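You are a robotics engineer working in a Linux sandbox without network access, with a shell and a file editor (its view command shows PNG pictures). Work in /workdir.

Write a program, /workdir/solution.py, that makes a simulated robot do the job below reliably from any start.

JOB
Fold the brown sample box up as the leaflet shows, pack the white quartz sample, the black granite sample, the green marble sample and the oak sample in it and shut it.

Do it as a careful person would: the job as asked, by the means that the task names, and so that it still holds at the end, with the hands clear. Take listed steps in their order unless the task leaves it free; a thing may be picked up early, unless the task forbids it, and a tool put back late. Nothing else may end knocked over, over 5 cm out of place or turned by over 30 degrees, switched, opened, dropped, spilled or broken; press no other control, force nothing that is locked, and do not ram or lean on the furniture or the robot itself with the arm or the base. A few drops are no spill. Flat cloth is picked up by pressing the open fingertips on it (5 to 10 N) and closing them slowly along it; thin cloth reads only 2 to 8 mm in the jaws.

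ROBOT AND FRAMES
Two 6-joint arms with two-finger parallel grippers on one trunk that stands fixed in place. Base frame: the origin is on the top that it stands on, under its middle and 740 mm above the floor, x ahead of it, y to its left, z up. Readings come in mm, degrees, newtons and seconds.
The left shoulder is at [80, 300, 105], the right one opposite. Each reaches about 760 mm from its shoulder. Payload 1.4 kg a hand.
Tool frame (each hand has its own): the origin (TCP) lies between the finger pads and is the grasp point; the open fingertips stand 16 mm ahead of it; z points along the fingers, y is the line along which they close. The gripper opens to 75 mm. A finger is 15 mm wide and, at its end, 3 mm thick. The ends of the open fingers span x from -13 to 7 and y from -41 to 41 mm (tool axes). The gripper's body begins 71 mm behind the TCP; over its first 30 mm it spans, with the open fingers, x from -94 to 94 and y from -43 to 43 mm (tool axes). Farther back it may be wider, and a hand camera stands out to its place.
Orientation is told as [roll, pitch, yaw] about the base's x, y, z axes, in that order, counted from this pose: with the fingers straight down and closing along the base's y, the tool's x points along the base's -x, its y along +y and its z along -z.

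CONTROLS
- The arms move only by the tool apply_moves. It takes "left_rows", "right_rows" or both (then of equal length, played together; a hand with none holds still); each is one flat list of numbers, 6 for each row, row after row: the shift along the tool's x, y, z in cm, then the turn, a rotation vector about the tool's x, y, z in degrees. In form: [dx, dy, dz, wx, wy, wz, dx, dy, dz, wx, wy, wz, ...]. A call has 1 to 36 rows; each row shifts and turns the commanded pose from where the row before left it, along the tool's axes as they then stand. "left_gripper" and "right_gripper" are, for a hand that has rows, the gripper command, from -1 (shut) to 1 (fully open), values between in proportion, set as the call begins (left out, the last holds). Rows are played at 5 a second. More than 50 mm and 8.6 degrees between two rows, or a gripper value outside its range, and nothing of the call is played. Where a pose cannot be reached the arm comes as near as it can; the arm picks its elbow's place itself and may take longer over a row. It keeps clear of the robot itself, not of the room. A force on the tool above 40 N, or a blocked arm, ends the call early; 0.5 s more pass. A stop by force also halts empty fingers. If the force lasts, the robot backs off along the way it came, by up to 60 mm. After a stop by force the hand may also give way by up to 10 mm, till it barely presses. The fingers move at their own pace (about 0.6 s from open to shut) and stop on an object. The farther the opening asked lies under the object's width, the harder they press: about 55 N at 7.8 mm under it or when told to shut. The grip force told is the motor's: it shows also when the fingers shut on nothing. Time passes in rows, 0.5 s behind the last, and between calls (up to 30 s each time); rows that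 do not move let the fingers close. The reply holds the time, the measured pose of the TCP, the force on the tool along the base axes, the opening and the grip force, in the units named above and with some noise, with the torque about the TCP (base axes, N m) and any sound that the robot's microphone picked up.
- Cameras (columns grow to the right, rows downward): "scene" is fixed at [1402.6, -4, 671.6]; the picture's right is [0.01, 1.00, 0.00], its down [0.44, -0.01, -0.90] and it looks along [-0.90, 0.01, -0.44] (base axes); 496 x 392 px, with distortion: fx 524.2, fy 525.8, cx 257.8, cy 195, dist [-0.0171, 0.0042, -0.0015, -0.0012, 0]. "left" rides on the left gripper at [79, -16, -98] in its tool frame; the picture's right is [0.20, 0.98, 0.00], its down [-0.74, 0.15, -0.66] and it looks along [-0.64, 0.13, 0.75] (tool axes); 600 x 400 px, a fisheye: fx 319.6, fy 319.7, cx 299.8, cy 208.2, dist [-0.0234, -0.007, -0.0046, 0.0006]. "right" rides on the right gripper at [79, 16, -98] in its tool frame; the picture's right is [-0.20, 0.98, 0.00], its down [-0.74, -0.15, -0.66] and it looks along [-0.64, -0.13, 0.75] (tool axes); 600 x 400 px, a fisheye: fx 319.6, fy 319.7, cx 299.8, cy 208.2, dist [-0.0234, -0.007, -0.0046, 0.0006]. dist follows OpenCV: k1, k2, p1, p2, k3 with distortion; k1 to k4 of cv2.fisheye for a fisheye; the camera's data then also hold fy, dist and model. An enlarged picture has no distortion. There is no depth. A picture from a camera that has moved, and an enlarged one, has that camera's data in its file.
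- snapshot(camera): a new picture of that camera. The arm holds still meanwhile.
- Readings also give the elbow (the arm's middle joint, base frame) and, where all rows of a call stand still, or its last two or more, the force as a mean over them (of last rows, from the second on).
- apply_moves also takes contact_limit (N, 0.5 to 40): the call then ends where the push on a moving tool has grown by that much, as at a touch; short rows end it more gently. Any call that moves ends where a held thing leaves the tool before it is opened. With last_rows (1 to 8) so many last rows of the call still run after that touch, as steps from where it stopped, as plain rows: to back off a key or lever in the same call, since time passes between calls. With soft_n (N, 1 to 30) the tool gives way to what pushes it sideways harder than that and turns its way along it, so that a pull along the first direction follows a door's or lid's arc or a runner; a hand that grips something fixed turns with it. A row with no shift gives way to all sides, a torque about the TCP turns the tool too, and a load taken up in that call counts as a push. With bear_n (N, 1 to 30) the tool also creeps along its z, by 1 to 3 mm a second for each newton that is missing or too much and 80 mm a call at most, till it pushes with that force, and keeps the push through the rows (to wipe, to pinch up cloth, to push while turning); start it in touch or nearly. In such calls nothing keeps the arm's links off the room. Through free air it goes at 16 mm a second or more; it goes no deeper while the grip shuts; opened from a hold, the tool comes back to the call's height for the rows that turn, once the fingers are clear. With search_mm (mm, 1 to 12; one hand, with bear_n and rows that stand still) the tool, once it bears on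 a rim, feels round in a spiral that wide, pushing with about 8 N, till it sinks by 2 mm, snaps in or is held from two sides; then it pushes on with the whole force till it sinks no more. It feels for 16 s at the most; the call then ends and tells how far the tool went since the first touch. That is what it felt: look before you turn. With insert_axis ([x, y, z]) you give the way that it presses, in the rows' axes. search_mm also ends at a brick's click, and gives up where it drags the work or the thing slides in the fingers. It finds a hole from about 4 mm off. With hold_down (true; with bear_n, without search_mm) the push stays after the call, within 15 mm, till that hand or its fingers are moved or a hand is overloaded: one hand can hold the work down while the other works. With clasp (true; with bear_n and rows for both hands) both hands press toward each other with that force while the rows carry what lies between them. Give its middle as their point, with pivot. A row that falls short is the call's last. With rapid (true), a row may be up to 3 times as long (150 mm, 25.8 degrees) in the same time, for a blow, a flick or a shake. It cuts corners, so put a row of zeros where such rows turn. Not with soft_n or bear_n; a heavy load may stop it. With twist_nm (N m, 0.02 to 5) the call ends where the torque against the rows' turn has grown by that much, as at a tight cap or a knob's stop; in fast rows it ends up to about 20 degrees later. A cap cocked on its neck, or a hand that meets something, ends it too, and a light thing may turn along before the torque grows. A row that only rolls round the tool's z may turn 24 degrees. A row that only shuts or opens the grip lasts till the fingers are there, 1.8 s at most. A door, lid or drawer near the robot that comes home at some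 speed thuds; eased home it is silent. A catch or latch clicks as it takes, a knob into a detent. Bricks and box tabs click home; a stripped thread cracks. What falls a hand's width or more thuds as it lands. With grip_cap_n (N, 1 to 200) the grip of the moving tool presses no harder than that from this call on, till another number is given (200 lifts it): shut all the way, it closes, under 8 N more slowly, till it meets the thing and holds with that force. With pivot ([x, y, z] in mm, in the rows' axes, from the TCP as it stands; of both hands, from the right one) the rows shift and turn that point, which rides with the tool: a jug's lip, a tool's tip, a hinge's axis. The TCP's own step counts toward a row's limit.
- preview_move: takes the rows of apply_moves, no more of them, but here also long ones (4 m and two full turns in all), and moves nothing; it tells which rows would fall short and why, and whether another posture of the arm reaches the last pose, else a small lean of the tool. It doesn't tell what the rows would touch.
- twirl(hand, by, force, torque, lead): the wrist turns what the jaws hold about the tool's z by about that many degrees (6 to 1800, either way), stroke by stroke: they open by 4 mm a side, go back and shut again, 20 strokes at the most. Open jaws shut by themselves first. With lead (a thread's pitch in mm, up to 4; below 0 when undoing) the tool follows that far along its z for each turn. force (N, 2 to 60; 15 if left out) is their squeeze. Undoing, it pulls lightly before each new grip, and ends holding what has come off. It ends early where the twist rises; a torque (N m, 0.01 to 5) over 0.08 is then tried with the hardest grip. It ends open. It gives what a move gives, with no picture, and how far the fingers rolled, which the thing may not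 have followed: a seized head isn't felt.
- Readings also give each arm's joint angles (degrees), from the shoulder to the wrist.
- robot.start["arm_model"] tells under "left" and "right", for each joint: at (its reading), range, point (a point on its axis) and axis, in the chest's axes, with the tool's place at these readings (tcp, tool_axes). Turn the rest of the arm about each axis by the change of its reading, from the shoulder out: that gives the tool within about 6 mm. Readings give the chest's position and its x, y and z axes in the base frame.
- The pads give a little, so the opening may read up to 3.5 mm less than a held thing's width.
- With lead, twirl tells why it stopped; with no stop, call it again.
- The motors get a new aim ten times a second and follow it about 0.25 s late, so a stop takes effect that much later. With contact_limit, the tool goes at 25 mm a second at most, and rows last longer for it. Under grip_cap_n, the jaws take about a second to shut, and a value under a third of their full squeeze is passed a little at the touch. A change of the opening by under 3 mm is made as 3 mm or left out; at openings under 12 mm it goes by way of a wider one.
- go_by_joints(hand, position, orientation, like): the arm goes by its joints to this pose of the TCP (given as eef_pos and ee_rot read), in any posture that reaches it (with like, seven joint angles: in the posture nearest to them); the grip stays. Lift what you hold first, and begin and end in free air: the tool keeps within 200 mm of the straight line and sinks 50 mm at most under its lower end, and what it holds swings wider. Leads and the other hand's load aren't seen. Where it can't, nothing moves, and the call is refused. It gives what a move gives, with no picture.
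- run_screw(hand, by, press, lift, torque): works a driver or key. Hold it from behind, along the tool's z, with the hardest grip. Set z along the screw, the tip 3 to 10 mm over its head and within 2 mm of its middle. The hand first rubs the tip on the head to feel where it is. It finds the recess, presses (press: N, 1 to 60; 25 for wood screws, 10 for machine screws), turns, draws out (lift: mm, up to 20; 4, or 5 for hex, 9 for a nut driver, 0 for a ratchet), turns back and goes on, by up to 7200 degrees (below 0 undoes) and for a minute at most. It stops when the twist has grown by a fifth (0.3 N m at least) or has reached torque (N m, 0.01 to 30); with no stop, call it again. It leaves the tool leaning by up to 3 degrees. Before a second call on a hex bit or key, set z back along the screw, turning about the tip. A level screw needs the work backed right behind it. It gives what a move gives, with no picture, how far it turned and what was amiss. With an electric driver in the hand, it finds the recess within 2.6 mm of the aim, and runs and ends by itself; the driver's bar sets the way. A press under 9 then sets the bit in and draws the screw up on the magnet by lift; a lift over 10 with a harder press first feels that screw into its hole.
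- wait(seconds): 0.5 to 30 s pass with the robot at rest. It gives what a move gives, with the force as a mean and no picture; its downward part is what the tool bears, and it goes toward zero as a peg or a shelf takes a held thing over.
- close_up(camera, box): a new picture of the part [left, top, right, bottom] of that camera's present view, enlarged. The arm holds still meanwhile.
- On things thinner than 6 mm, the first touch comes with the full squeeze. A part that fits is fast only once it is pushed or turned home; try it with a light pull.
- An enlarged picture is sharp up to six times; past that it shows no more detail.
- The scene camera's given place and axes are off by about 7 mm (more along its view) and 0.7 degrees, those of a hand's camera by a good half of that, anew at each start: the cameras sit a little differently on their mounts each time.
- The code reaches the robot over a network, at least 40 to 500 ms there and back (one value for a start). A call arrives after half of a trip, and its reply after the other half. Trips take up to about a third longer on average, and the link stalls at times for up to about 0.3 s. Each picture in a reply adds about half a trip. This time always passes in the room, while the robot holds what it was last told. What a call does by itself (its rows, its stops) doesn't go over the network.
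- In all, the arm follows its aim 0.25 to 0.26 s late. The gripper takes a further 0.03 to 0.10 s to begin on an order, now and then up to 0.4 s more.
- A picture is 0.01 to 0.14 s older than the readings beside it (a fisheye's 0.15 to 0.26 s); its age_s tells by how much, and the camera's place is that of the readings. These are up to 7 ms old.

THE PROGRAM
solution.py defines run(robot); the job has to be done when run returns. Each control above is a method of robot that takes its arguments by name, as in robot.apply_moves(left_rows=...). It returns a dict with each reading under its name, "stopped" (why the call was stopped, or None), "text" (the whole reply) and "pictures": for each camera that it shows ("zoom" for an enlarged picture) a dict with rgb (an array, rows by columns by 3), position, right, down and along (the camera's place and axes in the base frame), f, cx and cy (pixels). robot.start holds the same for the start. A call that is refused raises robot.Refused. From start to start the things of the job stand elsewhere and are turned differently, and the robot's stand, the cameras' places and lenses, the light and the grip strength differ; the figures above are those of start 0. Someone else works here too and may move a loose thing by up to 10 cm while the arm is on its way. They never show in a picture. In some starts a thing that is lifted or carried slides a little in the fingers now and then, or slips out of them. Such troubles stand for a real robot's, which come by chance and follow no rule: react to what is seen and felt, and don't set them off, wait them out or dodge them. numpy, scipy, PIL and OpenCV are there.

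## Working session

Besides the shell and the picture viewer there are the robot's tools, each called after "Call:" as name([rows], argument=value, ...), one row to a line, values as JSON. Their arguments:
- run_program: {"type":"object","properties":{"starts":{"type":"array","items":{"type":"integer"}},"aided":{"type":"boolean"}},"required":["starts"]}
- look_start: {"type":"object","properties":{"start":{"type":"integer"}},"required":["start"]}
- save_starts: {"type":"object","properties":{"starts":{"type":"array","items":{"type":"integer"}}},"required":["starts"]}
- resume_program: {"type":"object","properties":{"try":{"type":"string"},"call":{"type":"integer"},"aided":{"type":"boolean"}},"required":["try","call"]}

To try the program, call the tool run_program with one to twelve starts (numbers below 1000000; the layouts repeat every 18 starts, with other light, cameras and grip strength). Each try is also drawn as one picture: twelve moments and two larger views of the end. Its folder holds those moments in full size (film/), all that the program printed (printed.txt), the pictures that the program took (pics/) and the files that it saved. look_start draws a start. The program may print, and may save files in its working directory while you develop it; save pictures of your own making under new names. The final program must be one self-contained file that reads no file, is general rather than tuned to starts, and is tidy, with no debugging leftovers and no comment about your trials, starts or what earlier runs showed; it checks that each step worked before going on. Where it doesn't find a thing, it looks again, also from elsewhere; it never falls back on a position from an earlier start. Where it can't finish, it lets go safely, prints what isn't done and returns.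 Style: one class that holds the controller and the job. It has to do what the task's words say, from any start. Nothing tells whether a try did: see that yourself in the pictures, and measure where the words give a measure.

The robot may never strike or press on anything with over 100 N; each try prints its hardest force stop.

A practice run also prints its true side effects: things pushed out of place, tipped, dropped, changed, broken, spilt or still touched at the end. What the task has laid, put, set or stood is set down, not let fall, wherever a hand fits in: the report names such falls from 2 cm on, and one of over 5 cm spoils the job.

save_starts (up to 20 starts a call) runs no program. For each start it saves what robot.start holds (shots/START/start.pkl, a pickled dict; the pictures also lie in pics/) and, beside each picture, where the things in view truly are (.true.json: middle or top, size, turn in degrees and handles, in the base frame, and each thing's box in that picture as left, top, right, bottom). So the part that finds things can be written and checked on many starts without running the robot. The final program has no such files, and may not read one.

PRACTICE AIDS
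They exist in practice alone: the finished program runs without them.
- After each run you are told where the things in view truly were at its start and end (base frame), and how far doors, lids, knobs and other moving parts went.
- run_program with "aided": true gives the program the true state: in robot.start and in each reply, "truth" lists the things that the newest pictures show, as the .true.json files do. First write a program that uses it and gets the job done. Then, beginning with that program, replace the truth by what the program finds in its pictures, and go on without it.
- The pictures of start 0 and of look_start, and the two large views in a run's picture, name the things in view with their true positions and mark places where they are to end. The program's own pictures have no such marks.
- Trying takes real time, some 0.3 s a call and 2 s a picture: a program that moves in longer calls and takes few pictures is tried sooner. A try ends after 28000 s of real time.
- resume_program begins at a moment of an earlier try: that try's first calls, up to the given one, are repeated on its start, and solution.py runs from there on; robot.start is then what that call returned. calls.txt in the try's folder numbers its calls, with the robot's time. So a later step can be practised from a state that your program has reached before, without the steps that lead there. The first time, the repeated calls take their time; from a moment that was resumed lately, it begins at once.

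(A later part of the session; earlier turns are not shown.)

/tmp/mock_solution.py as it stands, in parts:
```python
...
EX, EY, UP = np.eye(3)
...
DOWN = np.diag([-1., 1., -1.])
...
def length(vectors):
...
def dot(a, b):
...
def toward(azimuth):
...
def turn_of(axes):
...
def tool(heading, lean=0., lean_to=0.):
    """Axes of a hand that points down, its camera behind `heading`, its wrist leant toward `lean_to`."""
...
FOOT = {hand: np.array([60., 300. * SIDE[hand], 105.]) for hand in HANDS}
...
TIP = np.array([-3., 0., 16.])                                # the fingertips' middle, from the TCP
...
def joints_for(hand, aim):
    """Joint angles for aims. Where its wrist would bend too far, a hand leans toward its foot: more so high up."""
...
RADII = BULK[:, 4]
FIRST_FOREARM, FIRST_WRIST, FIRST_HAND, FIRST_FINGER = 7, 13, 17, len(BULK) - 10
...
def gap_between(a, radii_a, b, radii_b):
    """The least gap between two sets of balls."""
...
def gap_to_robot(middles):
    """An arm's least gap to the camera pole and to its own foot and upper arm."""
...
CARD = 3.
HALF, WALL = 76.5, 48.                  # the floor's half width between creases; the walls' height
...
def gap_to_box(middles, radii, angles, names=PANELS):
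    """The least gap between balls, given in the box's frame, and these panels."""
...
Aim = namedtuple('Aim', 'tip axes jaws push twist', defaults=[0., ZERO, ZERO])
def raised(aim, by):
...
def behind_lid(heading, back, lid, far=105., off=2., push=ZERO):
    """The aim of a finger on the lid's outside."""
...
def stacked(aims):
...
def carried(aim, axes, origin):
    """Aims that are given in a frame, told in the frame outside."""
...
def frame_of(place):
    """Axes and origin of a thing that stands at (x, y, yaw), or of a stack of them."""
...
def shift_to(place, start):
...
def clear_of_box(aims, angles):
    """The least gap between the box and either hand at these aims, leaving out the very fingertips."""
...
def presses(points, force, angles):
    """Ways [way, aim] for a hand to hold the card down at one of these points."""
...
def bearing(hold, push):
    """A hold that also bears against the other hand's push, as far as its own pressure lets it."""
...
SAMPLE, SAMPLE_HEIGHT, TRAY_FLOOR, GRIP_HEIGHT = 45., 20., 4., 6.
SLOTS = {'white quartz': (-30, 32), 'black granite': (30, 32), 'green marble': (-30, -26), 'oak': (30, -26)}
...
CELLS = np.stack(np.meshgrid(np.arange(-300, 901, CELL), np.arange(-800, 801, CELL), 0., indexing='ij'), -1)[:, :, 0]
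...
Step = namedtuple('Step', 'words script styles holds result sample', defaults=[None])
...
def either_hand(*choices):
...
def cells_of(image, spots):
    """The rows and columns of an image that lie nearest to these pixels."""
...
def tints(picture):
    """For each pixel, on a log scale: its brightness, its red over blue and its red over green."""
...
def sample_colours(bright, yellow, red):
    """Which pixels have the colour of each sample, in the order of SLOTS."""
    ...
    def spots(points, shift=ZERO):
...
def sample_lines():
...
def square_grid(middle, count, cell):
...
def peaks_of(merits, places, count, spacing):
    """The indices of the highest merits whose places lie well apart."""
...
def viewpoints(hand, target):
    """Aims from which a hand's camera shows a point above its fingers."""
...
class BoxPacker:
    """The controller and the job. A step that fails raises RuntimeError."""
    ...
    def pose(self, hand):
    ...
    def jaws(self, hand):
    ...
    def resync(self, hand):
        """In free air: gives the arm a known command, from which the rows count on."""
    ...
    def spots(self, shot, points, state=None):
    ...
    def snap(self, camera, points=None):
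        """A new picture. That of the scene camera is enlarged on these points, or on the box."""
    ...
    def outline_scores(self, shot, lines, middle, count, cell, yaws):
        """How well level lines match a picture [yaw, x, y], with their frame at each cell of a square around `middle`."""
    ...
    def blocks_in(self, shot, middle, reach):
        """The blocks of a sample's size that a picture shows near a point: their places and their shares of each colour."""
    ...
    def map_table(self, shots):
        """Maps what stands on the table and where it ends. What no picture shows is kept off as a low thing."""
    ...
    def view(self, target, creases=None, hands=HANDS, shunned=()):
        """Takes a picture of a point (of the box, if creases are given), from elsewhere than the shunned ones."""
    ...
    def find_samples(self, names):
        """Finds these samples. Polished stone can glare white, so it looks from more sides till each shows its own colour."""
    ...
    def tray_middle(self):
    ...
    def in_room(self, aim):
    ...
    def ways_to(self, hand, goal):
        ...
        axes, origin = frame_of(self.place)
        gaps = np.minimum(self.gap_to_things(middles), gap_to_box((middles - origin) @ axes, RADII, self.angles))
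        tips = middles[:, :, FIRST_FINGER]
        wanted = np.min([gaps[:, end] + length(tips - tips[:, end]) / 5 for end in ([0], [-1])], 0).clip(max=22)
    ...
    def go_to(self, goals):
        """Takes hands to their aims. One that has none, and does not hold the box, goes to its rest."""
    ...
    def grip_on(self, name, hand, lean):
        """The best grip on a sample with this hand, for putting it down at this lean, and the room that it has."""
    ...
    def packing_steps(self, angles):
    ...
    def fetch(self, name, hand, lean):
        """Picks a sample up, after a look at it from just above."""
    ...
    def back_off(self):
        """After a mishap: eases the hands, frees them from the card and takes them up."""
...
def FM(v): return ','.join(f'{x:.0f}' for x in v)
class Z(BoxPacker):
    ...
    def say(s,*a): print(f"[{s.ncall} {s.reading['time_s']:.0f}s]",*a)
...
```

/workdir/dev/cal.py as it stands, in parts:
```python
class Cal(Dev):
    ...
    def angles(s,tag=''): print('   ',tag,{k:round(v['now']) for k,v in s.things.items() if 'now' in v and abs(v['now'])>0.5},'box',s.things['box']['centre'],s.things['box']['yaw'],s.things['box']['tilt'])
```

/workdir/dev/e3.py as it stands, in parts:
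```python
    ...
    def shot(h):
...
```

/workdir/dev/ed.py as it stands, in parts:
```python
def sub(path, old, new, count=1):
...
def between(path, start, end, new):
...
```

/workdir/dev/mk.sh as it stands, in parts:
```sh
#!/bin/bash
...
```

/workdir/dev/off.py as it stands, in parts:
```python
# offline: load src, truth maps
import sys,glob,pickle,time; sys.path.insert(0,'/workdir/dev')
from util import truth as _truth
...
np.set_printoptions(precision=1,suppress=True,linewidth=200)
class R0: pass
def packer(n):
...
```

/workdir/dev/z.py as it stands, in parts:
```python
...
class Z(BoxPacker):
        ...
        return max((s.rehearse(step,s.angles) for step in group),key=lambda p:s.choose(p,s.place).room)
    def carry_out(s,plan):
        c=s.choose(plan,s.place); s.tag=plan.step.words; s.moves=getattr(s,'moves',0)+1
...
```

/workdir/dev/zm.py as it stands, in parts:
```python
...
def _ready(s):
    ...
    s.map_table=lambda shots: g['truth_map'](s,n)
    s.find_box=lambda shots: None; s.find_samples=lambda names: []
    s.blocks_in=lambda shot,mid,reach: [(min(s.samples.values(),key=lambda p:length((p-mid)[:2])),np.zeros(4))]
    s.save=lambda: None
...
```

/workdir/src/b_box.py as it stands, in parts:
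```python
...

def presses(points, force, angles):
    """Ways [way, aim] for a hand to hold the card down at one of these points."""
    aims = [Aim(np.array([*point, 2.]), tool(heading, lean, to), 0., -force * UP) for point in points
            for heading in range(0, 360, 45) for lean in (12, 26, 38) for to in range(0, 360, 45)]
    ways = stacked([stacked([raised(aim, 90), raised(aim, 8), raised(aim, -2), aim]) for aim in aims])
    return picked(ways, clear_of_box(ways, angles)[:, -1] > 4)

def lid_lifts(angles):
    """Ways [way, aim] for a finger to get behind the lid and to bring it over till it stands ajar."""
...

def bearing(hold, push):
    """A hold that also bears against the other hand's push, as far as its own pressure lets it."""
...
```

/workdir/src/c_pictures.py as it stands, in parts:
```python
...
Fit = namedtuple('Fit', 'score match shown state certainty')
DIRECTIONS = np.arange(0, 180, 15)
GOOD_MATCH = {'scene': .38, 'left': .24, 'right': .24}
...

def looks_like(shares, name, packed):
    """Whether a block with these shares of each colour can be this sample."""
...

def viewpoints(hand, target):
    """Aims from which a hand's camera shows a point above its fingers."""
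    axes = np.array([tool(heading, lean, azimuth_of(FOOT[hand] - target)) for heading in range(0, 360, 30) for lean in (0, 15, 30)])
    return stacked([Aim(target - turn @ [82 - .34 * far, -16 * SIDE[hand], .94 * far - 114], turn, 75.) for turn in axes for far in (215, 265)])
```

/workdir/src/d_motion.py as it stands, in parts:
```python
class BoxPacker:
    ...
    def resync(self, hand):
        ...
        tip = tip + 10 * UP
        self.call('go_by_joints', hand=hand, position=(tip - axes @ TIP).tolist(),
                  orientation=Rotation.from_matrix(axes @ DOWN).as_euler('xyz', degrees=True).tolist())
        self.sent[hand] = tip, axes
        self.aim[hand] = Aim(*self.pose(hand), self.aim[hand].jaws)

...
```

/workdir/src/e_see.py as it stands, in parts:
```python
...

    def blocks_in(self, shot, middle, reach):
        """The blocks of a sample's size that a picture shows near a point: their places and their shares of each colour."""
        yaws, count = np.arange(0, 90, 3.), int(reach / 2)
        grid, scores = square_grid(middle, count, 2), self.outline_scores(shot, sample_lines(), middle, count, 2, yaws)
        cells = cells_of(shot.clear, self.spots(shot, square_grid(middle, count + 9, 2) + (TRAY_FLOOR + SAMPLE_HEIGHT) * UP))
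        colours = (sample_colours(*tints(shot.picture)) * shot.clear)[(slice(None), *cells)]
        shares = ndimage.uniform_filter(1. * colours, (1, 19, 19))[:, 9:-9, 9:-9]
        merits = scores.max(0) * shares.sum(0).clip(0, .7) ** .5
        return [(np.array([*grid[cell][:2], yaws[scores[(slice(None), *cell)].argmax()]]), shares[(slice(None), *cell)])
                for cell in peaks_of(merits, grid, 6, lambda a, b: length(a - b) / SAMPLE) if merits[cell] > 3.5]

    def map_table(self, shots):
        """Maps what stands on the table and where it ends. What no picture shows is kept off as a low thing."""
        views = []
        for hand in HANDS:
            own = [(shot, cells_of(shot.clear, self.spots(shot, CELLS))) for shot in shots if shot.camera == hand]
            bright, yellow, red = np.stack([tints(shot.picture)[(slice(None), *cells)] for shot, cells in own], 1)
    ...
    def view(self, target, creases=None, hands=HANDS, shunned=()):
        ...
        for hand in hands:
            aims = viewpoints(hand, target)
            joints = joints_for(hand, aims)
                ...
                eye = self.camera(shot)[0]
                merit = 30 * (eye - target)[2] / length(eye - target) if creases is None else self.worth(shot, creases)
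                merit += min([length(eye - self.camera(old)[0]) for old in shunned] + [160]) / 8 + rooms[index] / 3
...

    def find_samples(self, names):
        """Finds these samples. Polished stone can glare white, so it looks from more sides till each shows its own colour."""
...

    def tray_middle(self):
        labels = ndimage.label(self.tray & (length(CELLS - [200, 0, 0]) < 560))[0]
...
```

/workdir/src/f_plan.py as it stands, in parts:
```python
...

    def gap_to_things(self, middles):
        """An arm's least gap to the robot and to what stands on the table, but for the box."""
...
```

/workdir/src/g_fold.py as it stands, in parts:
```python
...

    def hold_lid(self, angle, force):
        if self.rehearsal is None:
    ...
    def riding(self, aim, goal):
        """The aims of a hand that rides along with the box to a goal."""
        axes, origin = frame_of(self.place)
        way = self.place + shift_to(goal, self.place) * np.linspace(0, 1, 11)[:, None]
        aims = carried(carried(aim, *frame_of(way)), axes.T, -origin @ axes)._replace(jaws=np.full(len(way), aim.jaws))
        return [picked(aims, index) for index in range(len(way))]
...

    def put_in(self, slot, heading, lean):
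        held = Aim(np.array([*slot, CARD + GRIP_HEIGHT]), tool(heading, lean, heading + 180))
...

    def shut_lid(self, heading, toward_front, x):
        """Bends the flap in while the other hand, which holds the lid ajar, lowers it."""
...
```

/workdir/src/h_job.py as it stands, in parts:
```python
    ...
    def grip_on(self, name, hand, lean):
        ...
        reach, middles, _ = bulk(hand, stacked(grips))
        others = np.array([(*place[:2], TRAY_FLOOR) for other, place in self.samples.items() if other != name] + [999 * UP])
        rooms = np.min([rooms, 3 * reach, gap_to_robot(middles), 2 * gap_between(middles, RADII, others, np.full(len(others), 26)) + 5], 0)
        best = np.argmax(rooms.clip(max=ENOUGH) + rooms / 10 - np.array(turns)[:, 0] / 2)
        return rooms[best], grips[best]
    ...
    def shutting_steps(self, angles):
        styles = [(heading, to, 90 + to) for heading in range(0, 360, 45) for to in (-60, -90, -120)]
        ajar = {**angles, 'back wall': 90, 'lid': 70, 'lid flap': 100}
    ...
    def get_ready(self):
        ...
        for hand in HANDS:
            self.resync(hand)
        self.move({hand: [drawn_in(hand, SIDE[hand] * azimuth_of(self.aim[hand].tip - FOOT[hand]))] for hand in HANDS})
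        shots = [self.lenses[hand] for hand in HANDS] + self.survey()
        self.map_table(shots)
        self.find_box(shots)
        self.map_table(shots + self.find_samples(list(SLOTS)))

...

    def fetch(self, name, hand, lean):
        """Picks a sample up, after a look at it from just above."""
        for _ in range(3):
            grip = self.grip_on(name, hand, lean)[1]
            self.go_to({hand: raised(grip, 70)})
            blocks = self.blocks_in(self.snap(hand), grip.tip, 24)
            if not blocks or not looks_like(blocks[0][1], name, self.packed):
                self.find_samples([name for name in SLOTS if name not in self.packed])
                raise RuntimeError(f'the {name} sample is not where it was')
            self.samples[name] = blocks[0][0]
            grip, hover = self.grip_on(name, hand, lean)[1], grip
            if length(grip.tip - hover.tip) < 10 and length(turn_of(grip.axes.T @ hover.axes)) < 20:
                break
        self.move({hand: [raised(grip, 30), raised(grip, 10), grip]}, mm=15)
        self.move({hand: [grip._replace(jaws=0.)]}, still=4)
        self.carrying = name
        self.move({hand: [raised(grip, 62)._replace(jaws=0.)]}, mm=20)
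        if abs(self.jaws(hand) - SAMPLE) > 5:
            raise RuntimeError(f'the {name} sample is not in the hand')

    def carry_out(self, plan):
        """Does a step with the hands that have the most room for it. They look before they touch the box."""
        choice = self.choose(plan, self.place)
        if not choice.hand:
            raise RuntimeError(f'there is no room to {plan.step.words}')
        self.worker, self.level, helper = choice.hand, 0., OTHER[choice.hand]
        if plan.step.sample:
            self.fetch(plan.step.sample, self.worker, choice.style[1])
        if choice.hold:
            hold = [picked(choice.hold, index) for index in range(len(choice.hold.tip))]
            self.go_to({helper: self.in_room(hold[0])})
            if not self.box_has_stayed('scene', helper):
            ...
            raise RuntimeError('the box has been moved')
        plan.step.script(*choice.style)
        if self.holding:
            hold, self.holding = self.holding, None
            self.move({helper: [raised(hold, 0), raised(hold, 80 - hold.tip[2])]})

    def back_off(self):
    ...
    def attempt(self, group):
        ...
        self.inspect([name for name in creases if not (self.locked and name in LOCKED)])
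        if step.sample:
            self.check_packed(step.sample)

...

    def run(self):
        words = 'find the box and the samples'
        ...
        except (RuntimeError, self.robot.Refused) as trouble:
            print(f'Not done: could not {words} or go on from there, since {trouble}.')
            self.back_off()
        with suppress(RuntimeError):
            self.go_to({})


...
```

```bash
cd /workdir; cat > /tmp/p4.py <<'EOF'
import sys; sys.path.insert(0,'/workdir/dev')
from ed import *
between('e_see','    def blocks_in(','    def map_table(','''    def blocks_in(self, shot, middle, reach):
        """The blocks of a sample's size that a picture shows near a point, the clearest first."""
        yaws, count, tones = np.arange(0, 90, 3.), int(reach / 2), tints(shot.picture)
        grid, scores = square_grid(middle, count, 2), self.outline_scores(shot, sample_lines(), middle, count, 2, yaws)
        cells = cells_of(shot.clear, self.spots(shot, CELLS[self.tray]))
        tray, colours = tones[(slice(None), *cells)][:, shot.clear[cells] > 0], sample_colours(*tones)
        if tray.shape[1] > 30:
            colours &= length(np.moveaxis(tones, 0, -1) - np.median(tray, 1)) > .25
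        cells = cells_of(shot.clear, self.spots(shot, square_grid(middle, count + 9, 2) + (TRAY_FLOOR + SAMPLE_HEIGHT) * UP))
        *shares, shown = ndimage.uniform_filter(1. * np.array([*colours * shot.clear, shot.clear])[(slice(None), *cells)], (1, 19, 19))[:, 9:-9, 9:-9]
        shares = shares / shown.clip(.5)
        merits = scores.max(0) * shares.sum(0).clip(0, .7) ** .5
        return [Block(merits[cell], np.array([*grid[cell][:2], yaws[scores[(slice(None), *cell)].argmax()]]), shares[(slice(None), *cell)])
                for cell in peaks_of(merits, grid, 6, lambda a, b: length(a - b) / SAMPLE) if merits[cell] > 3.5]

''')
between('e_see','    def find_samples(','    def tray_middle(','''    def find_samples(self, names, middle):
        """Finds these samples near a point, looking from more and more sides till each has shown its own colour."""
        taken = [place for name, place in self.sample_places().items() if name not in names]
        blocks, shots, middle = [], [], middle * [1, 1, 0]
        for turn in range(7):
            target = middle + 20 * UP + (turn > 3) * 110 * toward(120 * turn)
            with suppress(RuntimeError):
                shots.append(self.view(target, shunned=shots))
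                blocks += [block for block in self.blocks_in(shots[-1], target, 170)
                           if all(length((block.place - place)[:2]) > 25 for place in taken)]
            found = merged(blocks)
            if turn and len(found) >= len(names):
                merits = np.array([block.merit * block.shares.clip(0, .5) for block in found]).T[[list(SLOTS).index(name) for name in names]]
                rows, columns = optimize.linear_sum_assignment(np.log(merits + .1), True)
                if merits[rows, columns].min() > 3:
                    self.samples.update({name: found[column].place for name, column in zip(names, columns)})
                    return shots
        raise RuntimeError('a sample is not to be seen')

    def sample_places(self):
        return {**self.samples, **{name: self.in_room(Aim(np.array([*SLOTS[name], 0]), np.eye(3))).tip for name in self.packed}}

''')
sub('c_pictures',"DIRECTIONS = ","""# A thing of a sample's size: how clearly it shows, its place, and its share of each sample's colour.
Block = namedtuple('Block', 'merit place shares')
DIRECTIONS = """)
sub('c_pictures',"def looks_like(",'''def merged(blocks):
    """Joins what several pictures show of the same blocks. Polished stone can glare white, so white counts least."""
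    groups = []
    for block in sorted(blocks, key=lambda block: -block.merit):
        near = [group for group in groups if length((group[0].place - block.place)[:2]) < SAMPLE - 5]
        if not near:
            groups.append([block])
        elif length((near[0][0].place - block.place)[:2]) < SAMPLE / 2:
            near[0].append(block)
    shares = [np.array([block.shares for block in group]) for group in groups]
    return [Block(sum(block.merit for block in group), group[0].place, np.r_[part[:, 0].min(), part[:, 1:].max(0)])
            for group, part in zip(groups, shares)]


def looks_like(''')
sub('c_pictures',"def viewpoints(hand, target):","def viewpoints(hand, target, distances):")
sub('c_pictures',"for turn in axes for far in (215, 265)])","for turn in axes for far in distances])")
sub('e_see',"aims = viewpoints(hand, target)","aims = viewpoints(hand, target, (215, 265) if creases is not None else (250, 300, 350))")
sub('e_see',"merit = 30 * (eye - target)[2] / length(eye - target) if creases is None","merit = (eye - target)[2] / 8 if creases is None")
sub('d_motion',"""        self.call('go_by_joints', hand=hand, position=(tip - axes @ TIP).tolist(),
                  orientation=Rotation.from_matrix(axes @ DOWN).as_euler('xyz', degrees=True).tolist())
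        self.sent[hand] = tip, axes
""","""        with suppress(self.robot.Refused):
            self.call('go_by_joints', hand=hand, position=(tip - axes @ TIP).tolist(),
                      orientation=Rotation.from_matrix(axes @ DOWN).as_euler('xyz', degrees=True).tolist())
            self.sent[hand] = tip, axes
""")
between('b_box','def lid_lifts(','def bearing(','''def lid_way(heading, angles, last):
    """The aims of a finger that gets behind the lid, raises the back wall by it and bends the lid over to this angle."""
    back, lid = angles['back wall'], min(angles['lid'], last - 10)
    approach = ((185, 5), (160, 22), (135, 14)) if back + lid < 40 else ((135, 45), (130, 28), (125, 14))
    return ([behind_lid(heading, back, lid, far, off) for far, off in approach]
            + [behind_lid(heading, back + t * (90 - back), lid, 130 - 12 * t, 10 - 8 * t) for t in np.linspace(.2, 1, 5)]
            + [behind_lid(heading, 90, angle, push=-UP * angle / 70) for angle in np.linspace(lid, last, 7)[1:]])


def lid_lifts(angles):
    """Ways [way, aim] to hold the lid ajar."""
    return stacked([stacked(lid_way(heading, angles, 70)) for heading in (0, 180)])


''')
sub('b_box',"""    aims = [Aim(np.array([*point, 2.]), tool(heading, lean, to), 0., -force * UP) for point in points""",
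"""    aims = [Aim(np.array([*point, high]), tool(heading, lean, to), 0., -force * UP) for point in points""")
sub('b_box',"def presses(points, force, angles):","def presses(points, force, angles, high=2.):")
sub('b_box',"stacked([raised(aim, 90), raised(aim, 8)","stacked([raised(aim, 92 - high * .9), raised(aim, 8)")
between('g_fold','    def put_in(','    def shut_lid(','''    def set_down(self, held):
        """Sets the sample down, and lets go of it once it has felt that the sample stands."""
        held = held._replace(jaws=0.)
        self.work(raised(held, 62))
        self.work(raised(held, 22), raised(held, 8), raised(held, 3), raised(held, -1.5), mm=15)
        if self.rehearsal is None:
            if not self.has_sample() or self.height_reached() > held.tip[2] + 16:
                raise RuntimeError('the sample does not stand in its place')
            self.carrying = None
        self.work(held._replace(jaws=54), still=2)
        self.work(raised(held, 70)._replace(jaws=54))

    def put_in(self, slot, heading, lean):
        self.set_down(Aim(np.array([*slot, CARD + GRIP_HEIGHT]), tool(heading, lean, heading + 180)))

    def fold_lid(self, heading):
        """Creases the lid. That takes a push which would slide the box, unless the other hand holds it."""
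        way = lid_way(heading, self.angles, 48)
        self.work(way[0])
        self.work(*way[1:8], mm=20)
        self.work(*way[8:], mm=12)
        self.pause(2)
        self.work(behind_lid(heading, 90, 20), behind_lid(heading, 65, 20, 118), behind_lid(heading, 45, 15, 130, 25),
                  behind_lid(heading, 45, 15, 170, 45), mm=20)

''')
sub('g_fold',"    def hold_lid(","""    def has_sample(self):
        return abs(self.jaws(self.worker) - SAMPLE) < 5

    def hold_lid(""")
sub('h_job',"""        styles = [(heading, to, 90 + to)""","""        on_front = presses([(0, 3.5 - HALF)], 8, {**angles, 'back wall': 90, 'lid': 48}, WALL + 2)
        yield [Step('fold the lid up', self.fold_lid, either_hand((0, 180)), lambda _: on_front, {'back wall': (42, 25), 'lid': (18, 8)})]
        styles = [(heading, to, 90 + to)""")
sub('h_job',"self.map_table(shots + self.find_samples(list(SLOTS)))","self.map_table(shots + self.find_samples(list(SLOTS), self.tray_middle()))")
between('h_job','    def fetch(','    def carry_out(','''    def fetch(self, name, hand, lean):
        """Picks a sample up, after a look at it from just above."""
        for _ in range(3):
            grip = self.grip_on(name, hand, lean)[1]
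            self.go_to({hand: raised(grip, 70)})
            blocks = self.blocks_in(self.snap(hand), grip.tip, 24)
            if not blocks or blocks[0].merit < 5 or not looks_like(blocks[0].shares, name, self.packed):
                self.find_samples([name for name in SLOTS if name not in self.packed], grip.tip)
                raise RuntimeError(f'the {name} sample is not where it was')
            self.samples[name] = blocks[0].place
            grip, hover = self.grip_on(name, hand, lean)[1], grip
            if length(grip.tip - hover.tip) < 10 and length(turn_of(grip.axes.T @ hover.axes)) < 20:
                break
        self.move({hand: [raised(grip, 30), raised(grip, 10), grip]}, mm=15)
        self.move({hand: [grip._replace(jaws=0.)]}, still=4)
        if not self.has_sample():
            raise RuntimeError(f'the {name} sample is not in the hand')
        self.carrying = name, grip
        self.move({hand: [raised(grip, 62)._replace(jaws=0.)]}, mm=20)

    def put_back(self):
        """After a mishap with a sample: sets it down where it came from, or finds it if it has slipped out."""
        name, grip = self.carrying
        if self.has_sample():
            self.go_to({self.worker: raised(grip, 62)._replace(jaws=0.)})
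            self.set_down(self.in_box(grip))
        else:
            self.carrying = None
            self.find_samples([name], self.pose(self.worker)[0])

''')
sub('h_job',"""        plan.step.script(*choice.style)
        if self.holding:""","""        plan.step.script(*choice.style)
        if plan.step.sample:
            self.packed.append(plan.step.sample)
            del self.samples[plan.step.sample]
        if self.holding:""")
sub('h_job',"""            self.resync(hand)

    def attempt""","""            self.resync(hand)
        if self.carrying:
            self.put_back()

    def attempt""")
between('h_job',"        if step.sample:\n            self.check_packed","    def run(self)","\n")
sub('h_job',"""            print(f'Not done: could not {words} or go on from there, since {trouble}.')
            self.back_off()
        with suppress(RuntimeError):
""","""            print(f'Not done: could not {words} or go on from there, since {trouble}.')
            with suppress(RuntimeError):
                self.back_off()
        with suppress(RuntimeError):
""")
sub('h_job',"""        rooms = np.min([rooms, 3 * reach, gap_to_robot(middles), 2 * gap_between(middles, RADII, others, np.full(len(others), 26)) + 5], 0)
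""","""        gaps = np.minimum(gap_between(middles, RADII, others, np.full(len(others), 26)), clear_of_box(self.in_box(stacked(grips)), self.angles))
        rooms = np.min([rooms, 3 * reach, gap_to_robot(middles), 2 * gaps + 5], 0)
""")
sub('h_job',"for other, place in self.samples.items() if other != name]","for other, place in self.sample_places().items() if other != name]")
sub('f_plan',"    def gap_to_things(","""    def in_box(self, aim):
        axes, origin = frame_of(self.place)
        return carried(aim, axes.T, -origin @ axes)

    def gap_to_things(""")
sub('g_fold',"""        axes, origin = frame_of(self.place)
        way = self.place + shift_to(goal, self.place) * np.linspace(0, 1, 11)[:, None]
        aims = carried(carried(aim, *frame_of(way)), axes.T, -origin @ axes)._replace""","""        way = self.place + shift_to(goal, self.place) * np.linspace(0, 1, 11)[:, None]
        aims = self.in_box(carried(aim, *frame_of(way)))._replace""")
EOF
python3 /tmp/p4.py; sed -i 's/s.find_samples=lambda names: \[\]/s.find_samples=lambda *a: []; s.tray_middle=lambda: 0/; s/\[(min(s.samples.values(),key=lambda p:length((p-mid)\[:2\])),np.zeros(4))\]/[Block(9,min(s.samples.values(),key=lambda p:length((p-mid)[:2])),np.zeros(4))]/; s/45 if s.carrying else s.reading\[h+._opening.\]/45 if "pack" in s.tag and s.reading[h+"_opening"]<1 else s.reading[h+"_opening"]/' dev/zm.py; sed -i 's/^class R0: pass/class R0:\n    class Refused(Exception): pass/' dev/off.py
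cat > /tmp/dbg.py <<'EOF'
_move=BoxPacker.move
def move(s,ways,mm=30.,still=0):
    a0=dict(s.aim)
    try: _move(s,ways,mm,still)
    except RuntimeError as e:
        for h,w in ways.items(): print(h,[ (a.tip,joints_for(h,a)) for a in [a0[h]]+list(w)][:6])
        traceback.print_stack(limit=5); raise SystemExit
Z.move=move
EOF
dev/mk.sh z.py zm.py /tmp/dbg.py; time OMP_NUM_THREADS=1 python3 dev/mock.py run 5 2>&1 | cut -c1-700 | tail -30
```

```text
  File "solution.py", line 1952, in carry_out
    BoxPacker.carry_out(s,plan)
  File "solution.py", line 1818, in carry_out
    self.go_to({helper: self.in_room(hold[0])})
  File "solution.py", line 1197, in go_to
    if not self.travel({**rests, **goals}):
  File "solution.py", line 1190, in travel
    self.move({hand: [Aim(tips[k + 1], axes[k + 1], goals[hand].jaws) for k in picks[:-1]] + [goals[hand]]
  File "solution.py", line 1994, in move
    traceback.print_stack(limit=5); raise SystemExit
--- start 5
[16 30s] STEP fold the left side up 2 cpu 7
[16 30s] DO fold the right side up  right (-1,) room 21 hold -25,0,2 z44,-44,-79 up0,-62
left [(array([273. , 399.3, 235. ]), array([ 25. , -15.8,  89.5,  81.9,   0. ,   0. ])), (array([253.5, 390.2, 265.3]), array([ 25. , -24.3,  89.5,  81.9,   0. ,   0. ])), (array([235. , 381.6, 287.1]), array([ 25. , -31.1,  89.5,  81.9,   0. ,   0. ])), (array([214.4, 372. , 306.3]), array([ 25. , -37.8,  89.5,  81.9,  -0. ,   0. ])), (array([191.9, 361.5, 322.6]), array([ 25. , -44.6,  89.5,  81.9,  -0. ,   0. ])), (array([167.8, 350.3, 335.9]), array([ 25. , -36.7,  75. ,  96.7,   0. ,  -0. ]))]
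[16 30s] END cpu 8
time 30
real	0m8.346s
user	0m7.866s
sys	0m0.312s
```

```bash
cd /workdir; cat > /tmp/p5.py <<'EOF'
import sys; sys.path.insert(0,'/workdir/dev')
from ed import *
sub('f_plan',"""        gaps = np.minimum(self.gap_to_things(middles), gap_to_box((middles - origin) @ axes, RADII, self.angles))
        tips""","""        before_foot = dot(middles[:, :, FIRST_HAND - 1] - FOOT[hand], toward(paths[:, ::4, 0]))
        gaps = np.min([self.gap_to_things(middles), gap_to_box((middles - origin) @ axes, RADII, self.angles), before_foot - 20], 0)
        tips""")
EOF
python3 /tmp/p5.py; dev/mk.sh z.py zm.py /tmp/dbg.py; cp solution.py /tmp/mock_solution.py; pkill -f mock.py; for n in 5,13 2; do (SOL=/tmp/mock_solution.py OMP_NUM_THREADS=1 nice python3 dev/mock.py run $n > /tmp/mock_$n.txt 2>&1 &); done
cat > dev/e42.py <<'EOF'
VERBOSE=False; TRIES=4
class Z(Z):
    def groups_left(s):
        for g in s.packing_steps(s.angles): yield g,s.angles
    def blocks_in(s,shot,mid,reach):
        b=BoxPacker.blocks_in(s,shot,mid,reach); T={n[:5]:np.array(t['centre'][:2]) for n,t in s.things.items() if n.endswith(' sample')}
        def f(q):
            n=min(T,key=lambda n:length(T[n]-q.place[:2])) if T else None
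            return f"{q.merit:.0f} {n} e{FM(q.place[:2]-T[n]) if T else ''} [{FM(10*q.shares)}]"
        s.say('blocks',' | '.join(map(f,b))); return b
EOF
dev/mk.sh z.py e42.py
```

```text
(no output)
```

Call:
run_program(starts=[18,20,22,23,26,28,31,35], aided=true)

```text
start 18: the program ran to its end; ended at 218 s after 102 calls; force stops 0; side effects: none; picture: runs/080_start18/film.png
truly, at the start (base frame, mm): brown sample box middle [181.0, -24.0, 2.0], turned 44.0 degrees; white quartz sample middle [527.0, 187.0, 14.0], turned -154.0 degrees; brown sample box inside top [179.0, -23.0, 3.0], turned 44.0 degrees; black granite sample middle [410.0, 230.0, 14.0], turned -154.0 degrees; green marble sample middle [458.0, 147.0, 14.0], turned -146.0 degrees; oak sample middle [479.0, 270.0, 14.0], turned -153.0 degrees; blue sample tray middle [469.0, 209.0, 6.0], turned -150.0 degrees; brown sample box inner wall middle [288.0, -136.0, 2.0], turned to 0.0 degrees (shut 90.0, open 0.0); brown sample box wall top middle [269.0, -116.0, 2.0], turned to -0.0 degrees (shut 90.0, open 0.0); brown sample box front wall middle [250.0, -97.0, 2.0], turned to -0.0 degrees (shut 90.0, open 0.0); brown sample box left front ear middle [179.0, -167.0, 2.0], turned to -0.0 degrees (shut 90.0, open 0.0); brown sample box right back ear middle [183.0, 118.0, 2.0], turned to 0.0 degrees (shut 90.0, open 0.0); brown sample box right front ear middle [324.0, -28.0, 2.0], turned to -0.0 degrees (shut 90.0, open 0.0); brown sample box right side middle [253.0, 46.0, 2.0], turned to -0.0 degrees (shut 90.0, open 0.0); brown sample box right lid wing middle [107.0, 182.0, 2.0], turned to 0.0 degrees (shut 90.0, open 0.0); brown sample box left side middle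 [108.0, -94.0, 2.0], turned to -0.0 degrees (shut 90.0, open 0.0)
truly, at the end (base frame, mm): brown sample box middle [204.0, -76.0, 2.0], turned 44.0 degrees; white quartz sample middle [157.0, -73.0, 13.0], turned 133.0 degrees; brown sample box inside top [203.0, -75.0, 3.0], turned 44.0 degrees; black granite sample middle [203.0, -29.0, 13.0], turned -46.0 degrees; green marble sample middle [199.0, -115.0, 13.0], turned 44.0 degrees; oak sample middle [243.0, -75.0, 13.0], turned -46.0 degrees; brown sample box left front ear middle [203.0, -220.0, 2.0], turned to 0.0 degrees (shut 90.0, open 0.0); red t-shirt middle [114.0, 567.0, 34.0], its own corners (two of the hem, then the upper outer ends) [[150.0, 572.0, 1.0], [102.0, 538.0, 1.0], [69.0, 477.0, 1.0], [118.0, 633.0, 1.0]], the middle of its top edge [86.0, 545.0, 60.0], 17% lying open; brown sample box inner wall middle [312.0, -187.0, 2.0], turned to -0.0 degrees (shut 90.0, open 0.0); brown sample box wall top middle [293.0, -168.0, 2.0], turned to -0.0 degrees (shut 90.0, open 0.0); brown sample box front wall middle [274.0, -148.0, 2.0], turned to 0.2 degrees (shut 90.0, open 0.0); brown sample box left side middle [132.0, -146.0, 2.0], turned to 0.1 degrees (shut 90.0, open 0.0); blue sample tray middle [469.0, 209.0, 6.0], turned -150.0 degrees; brown sample box right lid wing middle [130.0, 130.0, 2.0], turned to 0.0 degrees (shut 90.0, open 0.0); brown sample box right front ear middle [347.0, -80.0, 2.0], turned to 0.0 degrees (shut 90.0, open 0.0); brown sample box right back ear middle [206.0, 66.0, 2.0], turned to 0.1 degrees (shut 90.0, open 0.0)
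truly, parts that move: brown sample box inner wall turns from 90 (shut) to 0 (open) degrees: 0 at the start, 0 to 0 on the way, -0 at the end; brown sample box wall top turns from 90 (shut) to 0 (open) degrees: -0 at the start, -0 to -0 on the way, -0 at the end; brown sample box front wall turns from 90 (shut) to 0 (open) degrees: -0 at the start, -0 to 0.2 on the way, 0.2 at the end; brown sample box left front ear turns from 90 (shut) to 0 (open) degrees: -0 at the start, -0 to -0 on the way, 0 at the end; brown sample box right back ear turns from 90 (shut) to 0 (open) degrees: 0 at the start, 0 to 0.1 on the way, 0.1 at the end; brown sample box right front ear turns from 90 (shut) to 0 (open) degrees: -0 at the start, -0 to -0 on the way, 0 at the end; brown sample box right side turns from 90 (shut) to 0 (open) degrees: -0 at the start, -0 to -0 on the way, 0 at the end; brown sample box right lid wing turns from 90 (shut) to 0 (open) degrees: 0 at the start, 0 to 0 on the way, 0 at the end
4 err -4,-1,-1 r0.24/250 r0.17/216 s0.47/319
[25 59s] mount [ 0.6  2.8 -1.5] [-1.5 -0.8  7.7] offs [0. 0. 0. 0. 0. 0.] [-0.2 -0.1  0.3  1.2 -1.6 -0.5] [-9.8 -1.7  2.4  0.4  0.7 -0.4]
[25 59s] white quartz 527,192,27 e0,5 black granite 409,228,27 e-1,-2 green marble 461,144,30 e3,-3 oak 479,270,30 e0,0
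[25 59s] STEP pack the white quartz sample 1 cpu 22
[25 59s] goal 200,-80,43 12 0s
[25 59s] DO move the box 200,-80,43 left (0, 270, 90) room 40 
[28 64s] track at 181,-24,44 err -4,-0,-1 s0.63/363 l0.42/152
[35 79s] track at 204,-76,44 err -5,-1,-0 s0.63/358 r0.45/285
[35 79s] measure True 2 s0.63/358 r0.46/285
[35 79s] inspect at 204,-76,44 err -5,-1,-0 s0.63/358 r0.46/285
[35 79s] DO pack the white quartz sample  left (180, 12) room 40 
[37 86s] blocks 10 white e0,-5 [10,0,0,0]
[39 90s] blocks 10 white e0,-3 [10,0,0,0]
[41 95s] blocks 10 white e0,-5 [10,0,0,0]
[47 106s] track at 204,-76,44 err -5,-2,-0 s0.62/359 l0.37/209
[54 120s] track at 204,-76,44 err -5,-2,-0 s0.62/359 r0.45/283
[54 120s] measure True 2 s0.62/359 r0.46/284
[54 120s] inspect at 204,-76,44 err -5,-2,-0 s0.62/359 r0.46/284
[54 120s] STEP pack the black granite sample 1 cpu 34
[54 120s] DO pack the black granite sample  left (0, -12) room 40 
[56 126s] blocks 13 black e1,-2 [0,10,0,0]
[62 137s] track at 204,-76,44 err -4,-2,-0 s0.64/323 l0.39/230
[69 147s] track at 204,-76,44 err -4,-2,-0 s0.62/359 l0.42/252
[69 147s] measure True 2 s0.62/359 l0.42/252
[69 147s] inspect at 204,-76,44 err -4,-2,-0 s0.62/359 l0.42/252
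[69 147s] STEP pack the green marble sample 1 cpu 39
[69 147s] DO pack the green marble sample  left (180, 24) room 40 
[71 153s] blocks 12 green e-3,-1 [5,-0,8,0]
[73 158s] blocks 12 green e-3,-5 [3,0,9,0] | 5 green e-27,-25 [1,3,5,0] | 5 green e-27,-25 [1,3,5,0] | 5 green e-27,-25 [1,3,5,0] | 5 green e-27,-25 [1,3,5,0] | 5 green e-27,-25 [1,3,5,0]
[79 170s] track at 204,-76,44 err -4,-2,-0 s0.61/359 l0.40/200
[86 183s] track at 204,-76,44 err -4,-2,-0 s0.61/359 r0.44/283
[86 183s] measure True 2 s0.61/359 r0.44/283
[86 183s] inspect at 204,-76,44 err -4,-2,-0 s0.61/359 r0.44/283
[86 183s] STEP pack the oak sample 1 cpu 44
[86 183s] DO pack the oak sample  left (0, -12) room 40 
[88 190s] blocks 12 oak s e2,0 [0,0,0,9]
[94 201s] track at 204,-76,44 err -4,-2,-0 s0.63/323 l0.42/233
[101 212s] track at 204,-76,44 err -4,-2,-0 s0.61/359 r0.45/278
[101 212s] measure True 2 s0.61/359 r0.45/279
[101 212s] inspect at 204,-76,44 err -4,-2,-0 s0.61/359 r0.45/279
[102 218s] END cpu 50

start 20: the program ran to its end; ended at 200 s after 101 calls; force stops 0; side effects: none; picture: runs/080_start20/film.png
truly, at the start (base frame, mm): brown sample box middle [234.0, -144.0, 2.0], turned 136.0 degrees; white quartz sample middle [487.0, 121.0, 14.0], turned -131.0 degrees; brown sample box inside top [233.0, -146.0, 3.0], turned 136.0 degrees; black granite sample middle [363.0, 115.0, 14.0], turned -131.0 degrees; green marble sample middle [439.0, 57.0, 14.0], turned -123.0 degrees; oak sample middle [411.0, 179.0, 14.0], turned -130.0 degrees; brown sample box left side middle [306.0, -215.0, 2.0], turned to -0.0 degrees (shut 90.0, open 0.0); brown sample box left front ear middle [377.0, -142.0, 2.0], turned to -0.0 degrees (shut 90.0, open 0.0); brown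 sample box left back ear middle [235.0, -286.0, 2.0], turned to 0.0 degrees (shut 90.0, open 0.0); blue sample tray middle [425.0, 118.0, 6.0], turned -127.0 degrees; brown sample box front wall middle [304.0, -72.0, 2.0], turned to -0.0 degrees (shut 90.0, open 0.0); brown sample box left lid wing middle [159.0, -350.0, 2.0], turned to 0.0 degrees (shut 90.0, open 0.0); brown sample box back wall middle [163.0, -216.0, 2.0], turned to -0.0 degrees (shut 90.0, open 0.0); brown sample box wall top middle [323.0, -53.0, 2.0], turned to -0.0 degrees (shut 90.0, open 0.0); brown sample box inner wall middle [342.0, -34.0, 2.0], turned to 0.0 degrees (shut 90.0, open 0.0); red t-shirt middle [184.0, 496.0, 34.0], its own corners (two of the hem, then the upper outer ends) [[221.0, 501.0, 1.0], [173.0, 468.0, 1.0], [140.0, 406.0, 1.0], [189.0, 562.0, 1.0]], the middle of its top edge [157.0, 474.0, 60.0], 17% lying open
truly, at the end (base frame, mm): brown sample box middle [263.0, -141.0, 2.0], turned 134.0 degrees; white quartz sample middle [263.0, -186.0, 13.0], turned 135.0 degrees; brown sample box inside top [262.0, -142.0, 3.0], turned 134.0 degrees; black granite sample middle [217.0, -137.0, 13.0], turned -46.0 degrees; green marble sample middle [301.0, -141.0, 13.0], turned -48.0 degrees; oak sample middle [260.0, -101.0, 13.0], turned 135.0 degrees; red t-shirt middle [184.0, 496.0, 34.0], its own corners (two of the hem, then the upper outer ends) [[221.0, 501.0, 1.0], [173.0, 468.0, 1.0], [140.0, 406.0, 1.0], [189.0, 562.0, 1.0]], the middle of its top edge [157.0, 474.0, 60.0], 17% lying open; brown sample box left lid wing middle [184.0, -345.0, 2.0], turned to 0.0 degrees (shut 90.0, open 0.0); brown sample box left back ear middle [262.0, -283.0, 2.0],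 turned to 0.2 degrees (shut 90.0, open 0.0); brown sample box lid middle [123.0, -278.0, 2.0], turned to -0.0 degrees (shut 90.0, open 0.0); brown sample box back wall middle [191.0, -211.0, 2.0], turned to 0.0 degrees (shut 90.0, open 0.0); brown sample box left side middle [334.0, -213.0, 2.0], turned to 0.1 degrees (shut 90.0, open 0.0); brown sample box lid flap middle [58.0, -342.0, 2.0], turned to 0.0 degrees (shut 90.0, open 0.0); brown sample box right lid wing middle [58.0, -216.0, 2.0], turned to 0.0 degrees (shut 90.0, open 0.0); brown sample box right back ear middle [121.0, -139.0, 2.0], turned to 0.1 degrees (shut 90.0, open 0.0); brown sample box left front ear middle [407.0, -141.0, 2.0], turned to 0.0 degrees (shut 90.0, open 0.0)
truly, parts that move: brown sample box left side turns from 90 (shut) to 0 (open) degrees: -0 at the start, -0 to 0.1 on the way, 0.1 at the end; brown sample box left front ear turns from 90 (shut) to 0 (open) degrees: -0 at the start, -0 to -0 on the way, 0 at the end; brown sample box left back ear turns from 90 (shut) to 0 (open) degrees: 0 at the start, 0 to 0.2 on the way, 0.2 at the end; brown sample box front wall turns from 90 (shut) to 0 (open) degrees: -0 at the start, -0 to 0.1 on the way, 0.1 at the end; brown sample box left lid wing turns from 90 (shut) to 0 (open) degrees: 0 at the start, 0 to 0 on the way, 0 at the end; brown sample box back wall turns from 90 (shut) to 0 (open) degrees: -0 at the start, -0 to -0 on the way, 0 at the end; brown sample box wall top turns from 90 (shut) to 0 (open) degrees: -0 at the start, -0 to -0 on the way, 0 at the end; brown sample box inner wall turns from 90 (shut) to 0 (open) degrees: 0 at the start, 0 to 0 on the way, -0 at the end
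 10 oak s e-0,-7 [-0,0,0,9] | 8 green e-2,-3 [4,0,9,0] | 5 white e16,-3 [7,0,0,0] | 4 black e-42,-13 [0,2,0,0]
[25 61s] found at 234,-144,136 err -2,-2,-0 l0.30/268 l0.28/205 s0.36/349
[25 61s] mount [-1.9  0.1  2.6] [ 2.4  0.2 -1.3] offs [-0.2  0.7 -0.4  0.7 -0.1 -0.4] [0. 0. 0. 0. 0. 0.] [ 0.5 -0.2  0.5  0.5 -0.1 -0.1]
[25 61s] white quartz 489,124,45 e2,3 black granite 365,112,45 e2,-3 green marble 437,54,60 e-2,-3 oak 415,182,51 e4,3
[25 61s] STEP pack the white quartz sample 1 cpu 22
[25 61s] goal 260,-140,136 13 0s
[25 61s] DO move the box 260,-140,136 left (0, 90, -90) room 40 
[28 70s] track at 234,-144,136 err -2,-2,-0 s0.55/329 l0.35/153
[35 82s] track at 263,-139,134 err -1,-2,0 s0.56/337 l0.46/274
[35 82s] measure True 2 s0.56/337 l0.46/274
[35 82s] inspect at 263,-139,134 err -1,-2,0 s0.56/337 l0.46/274
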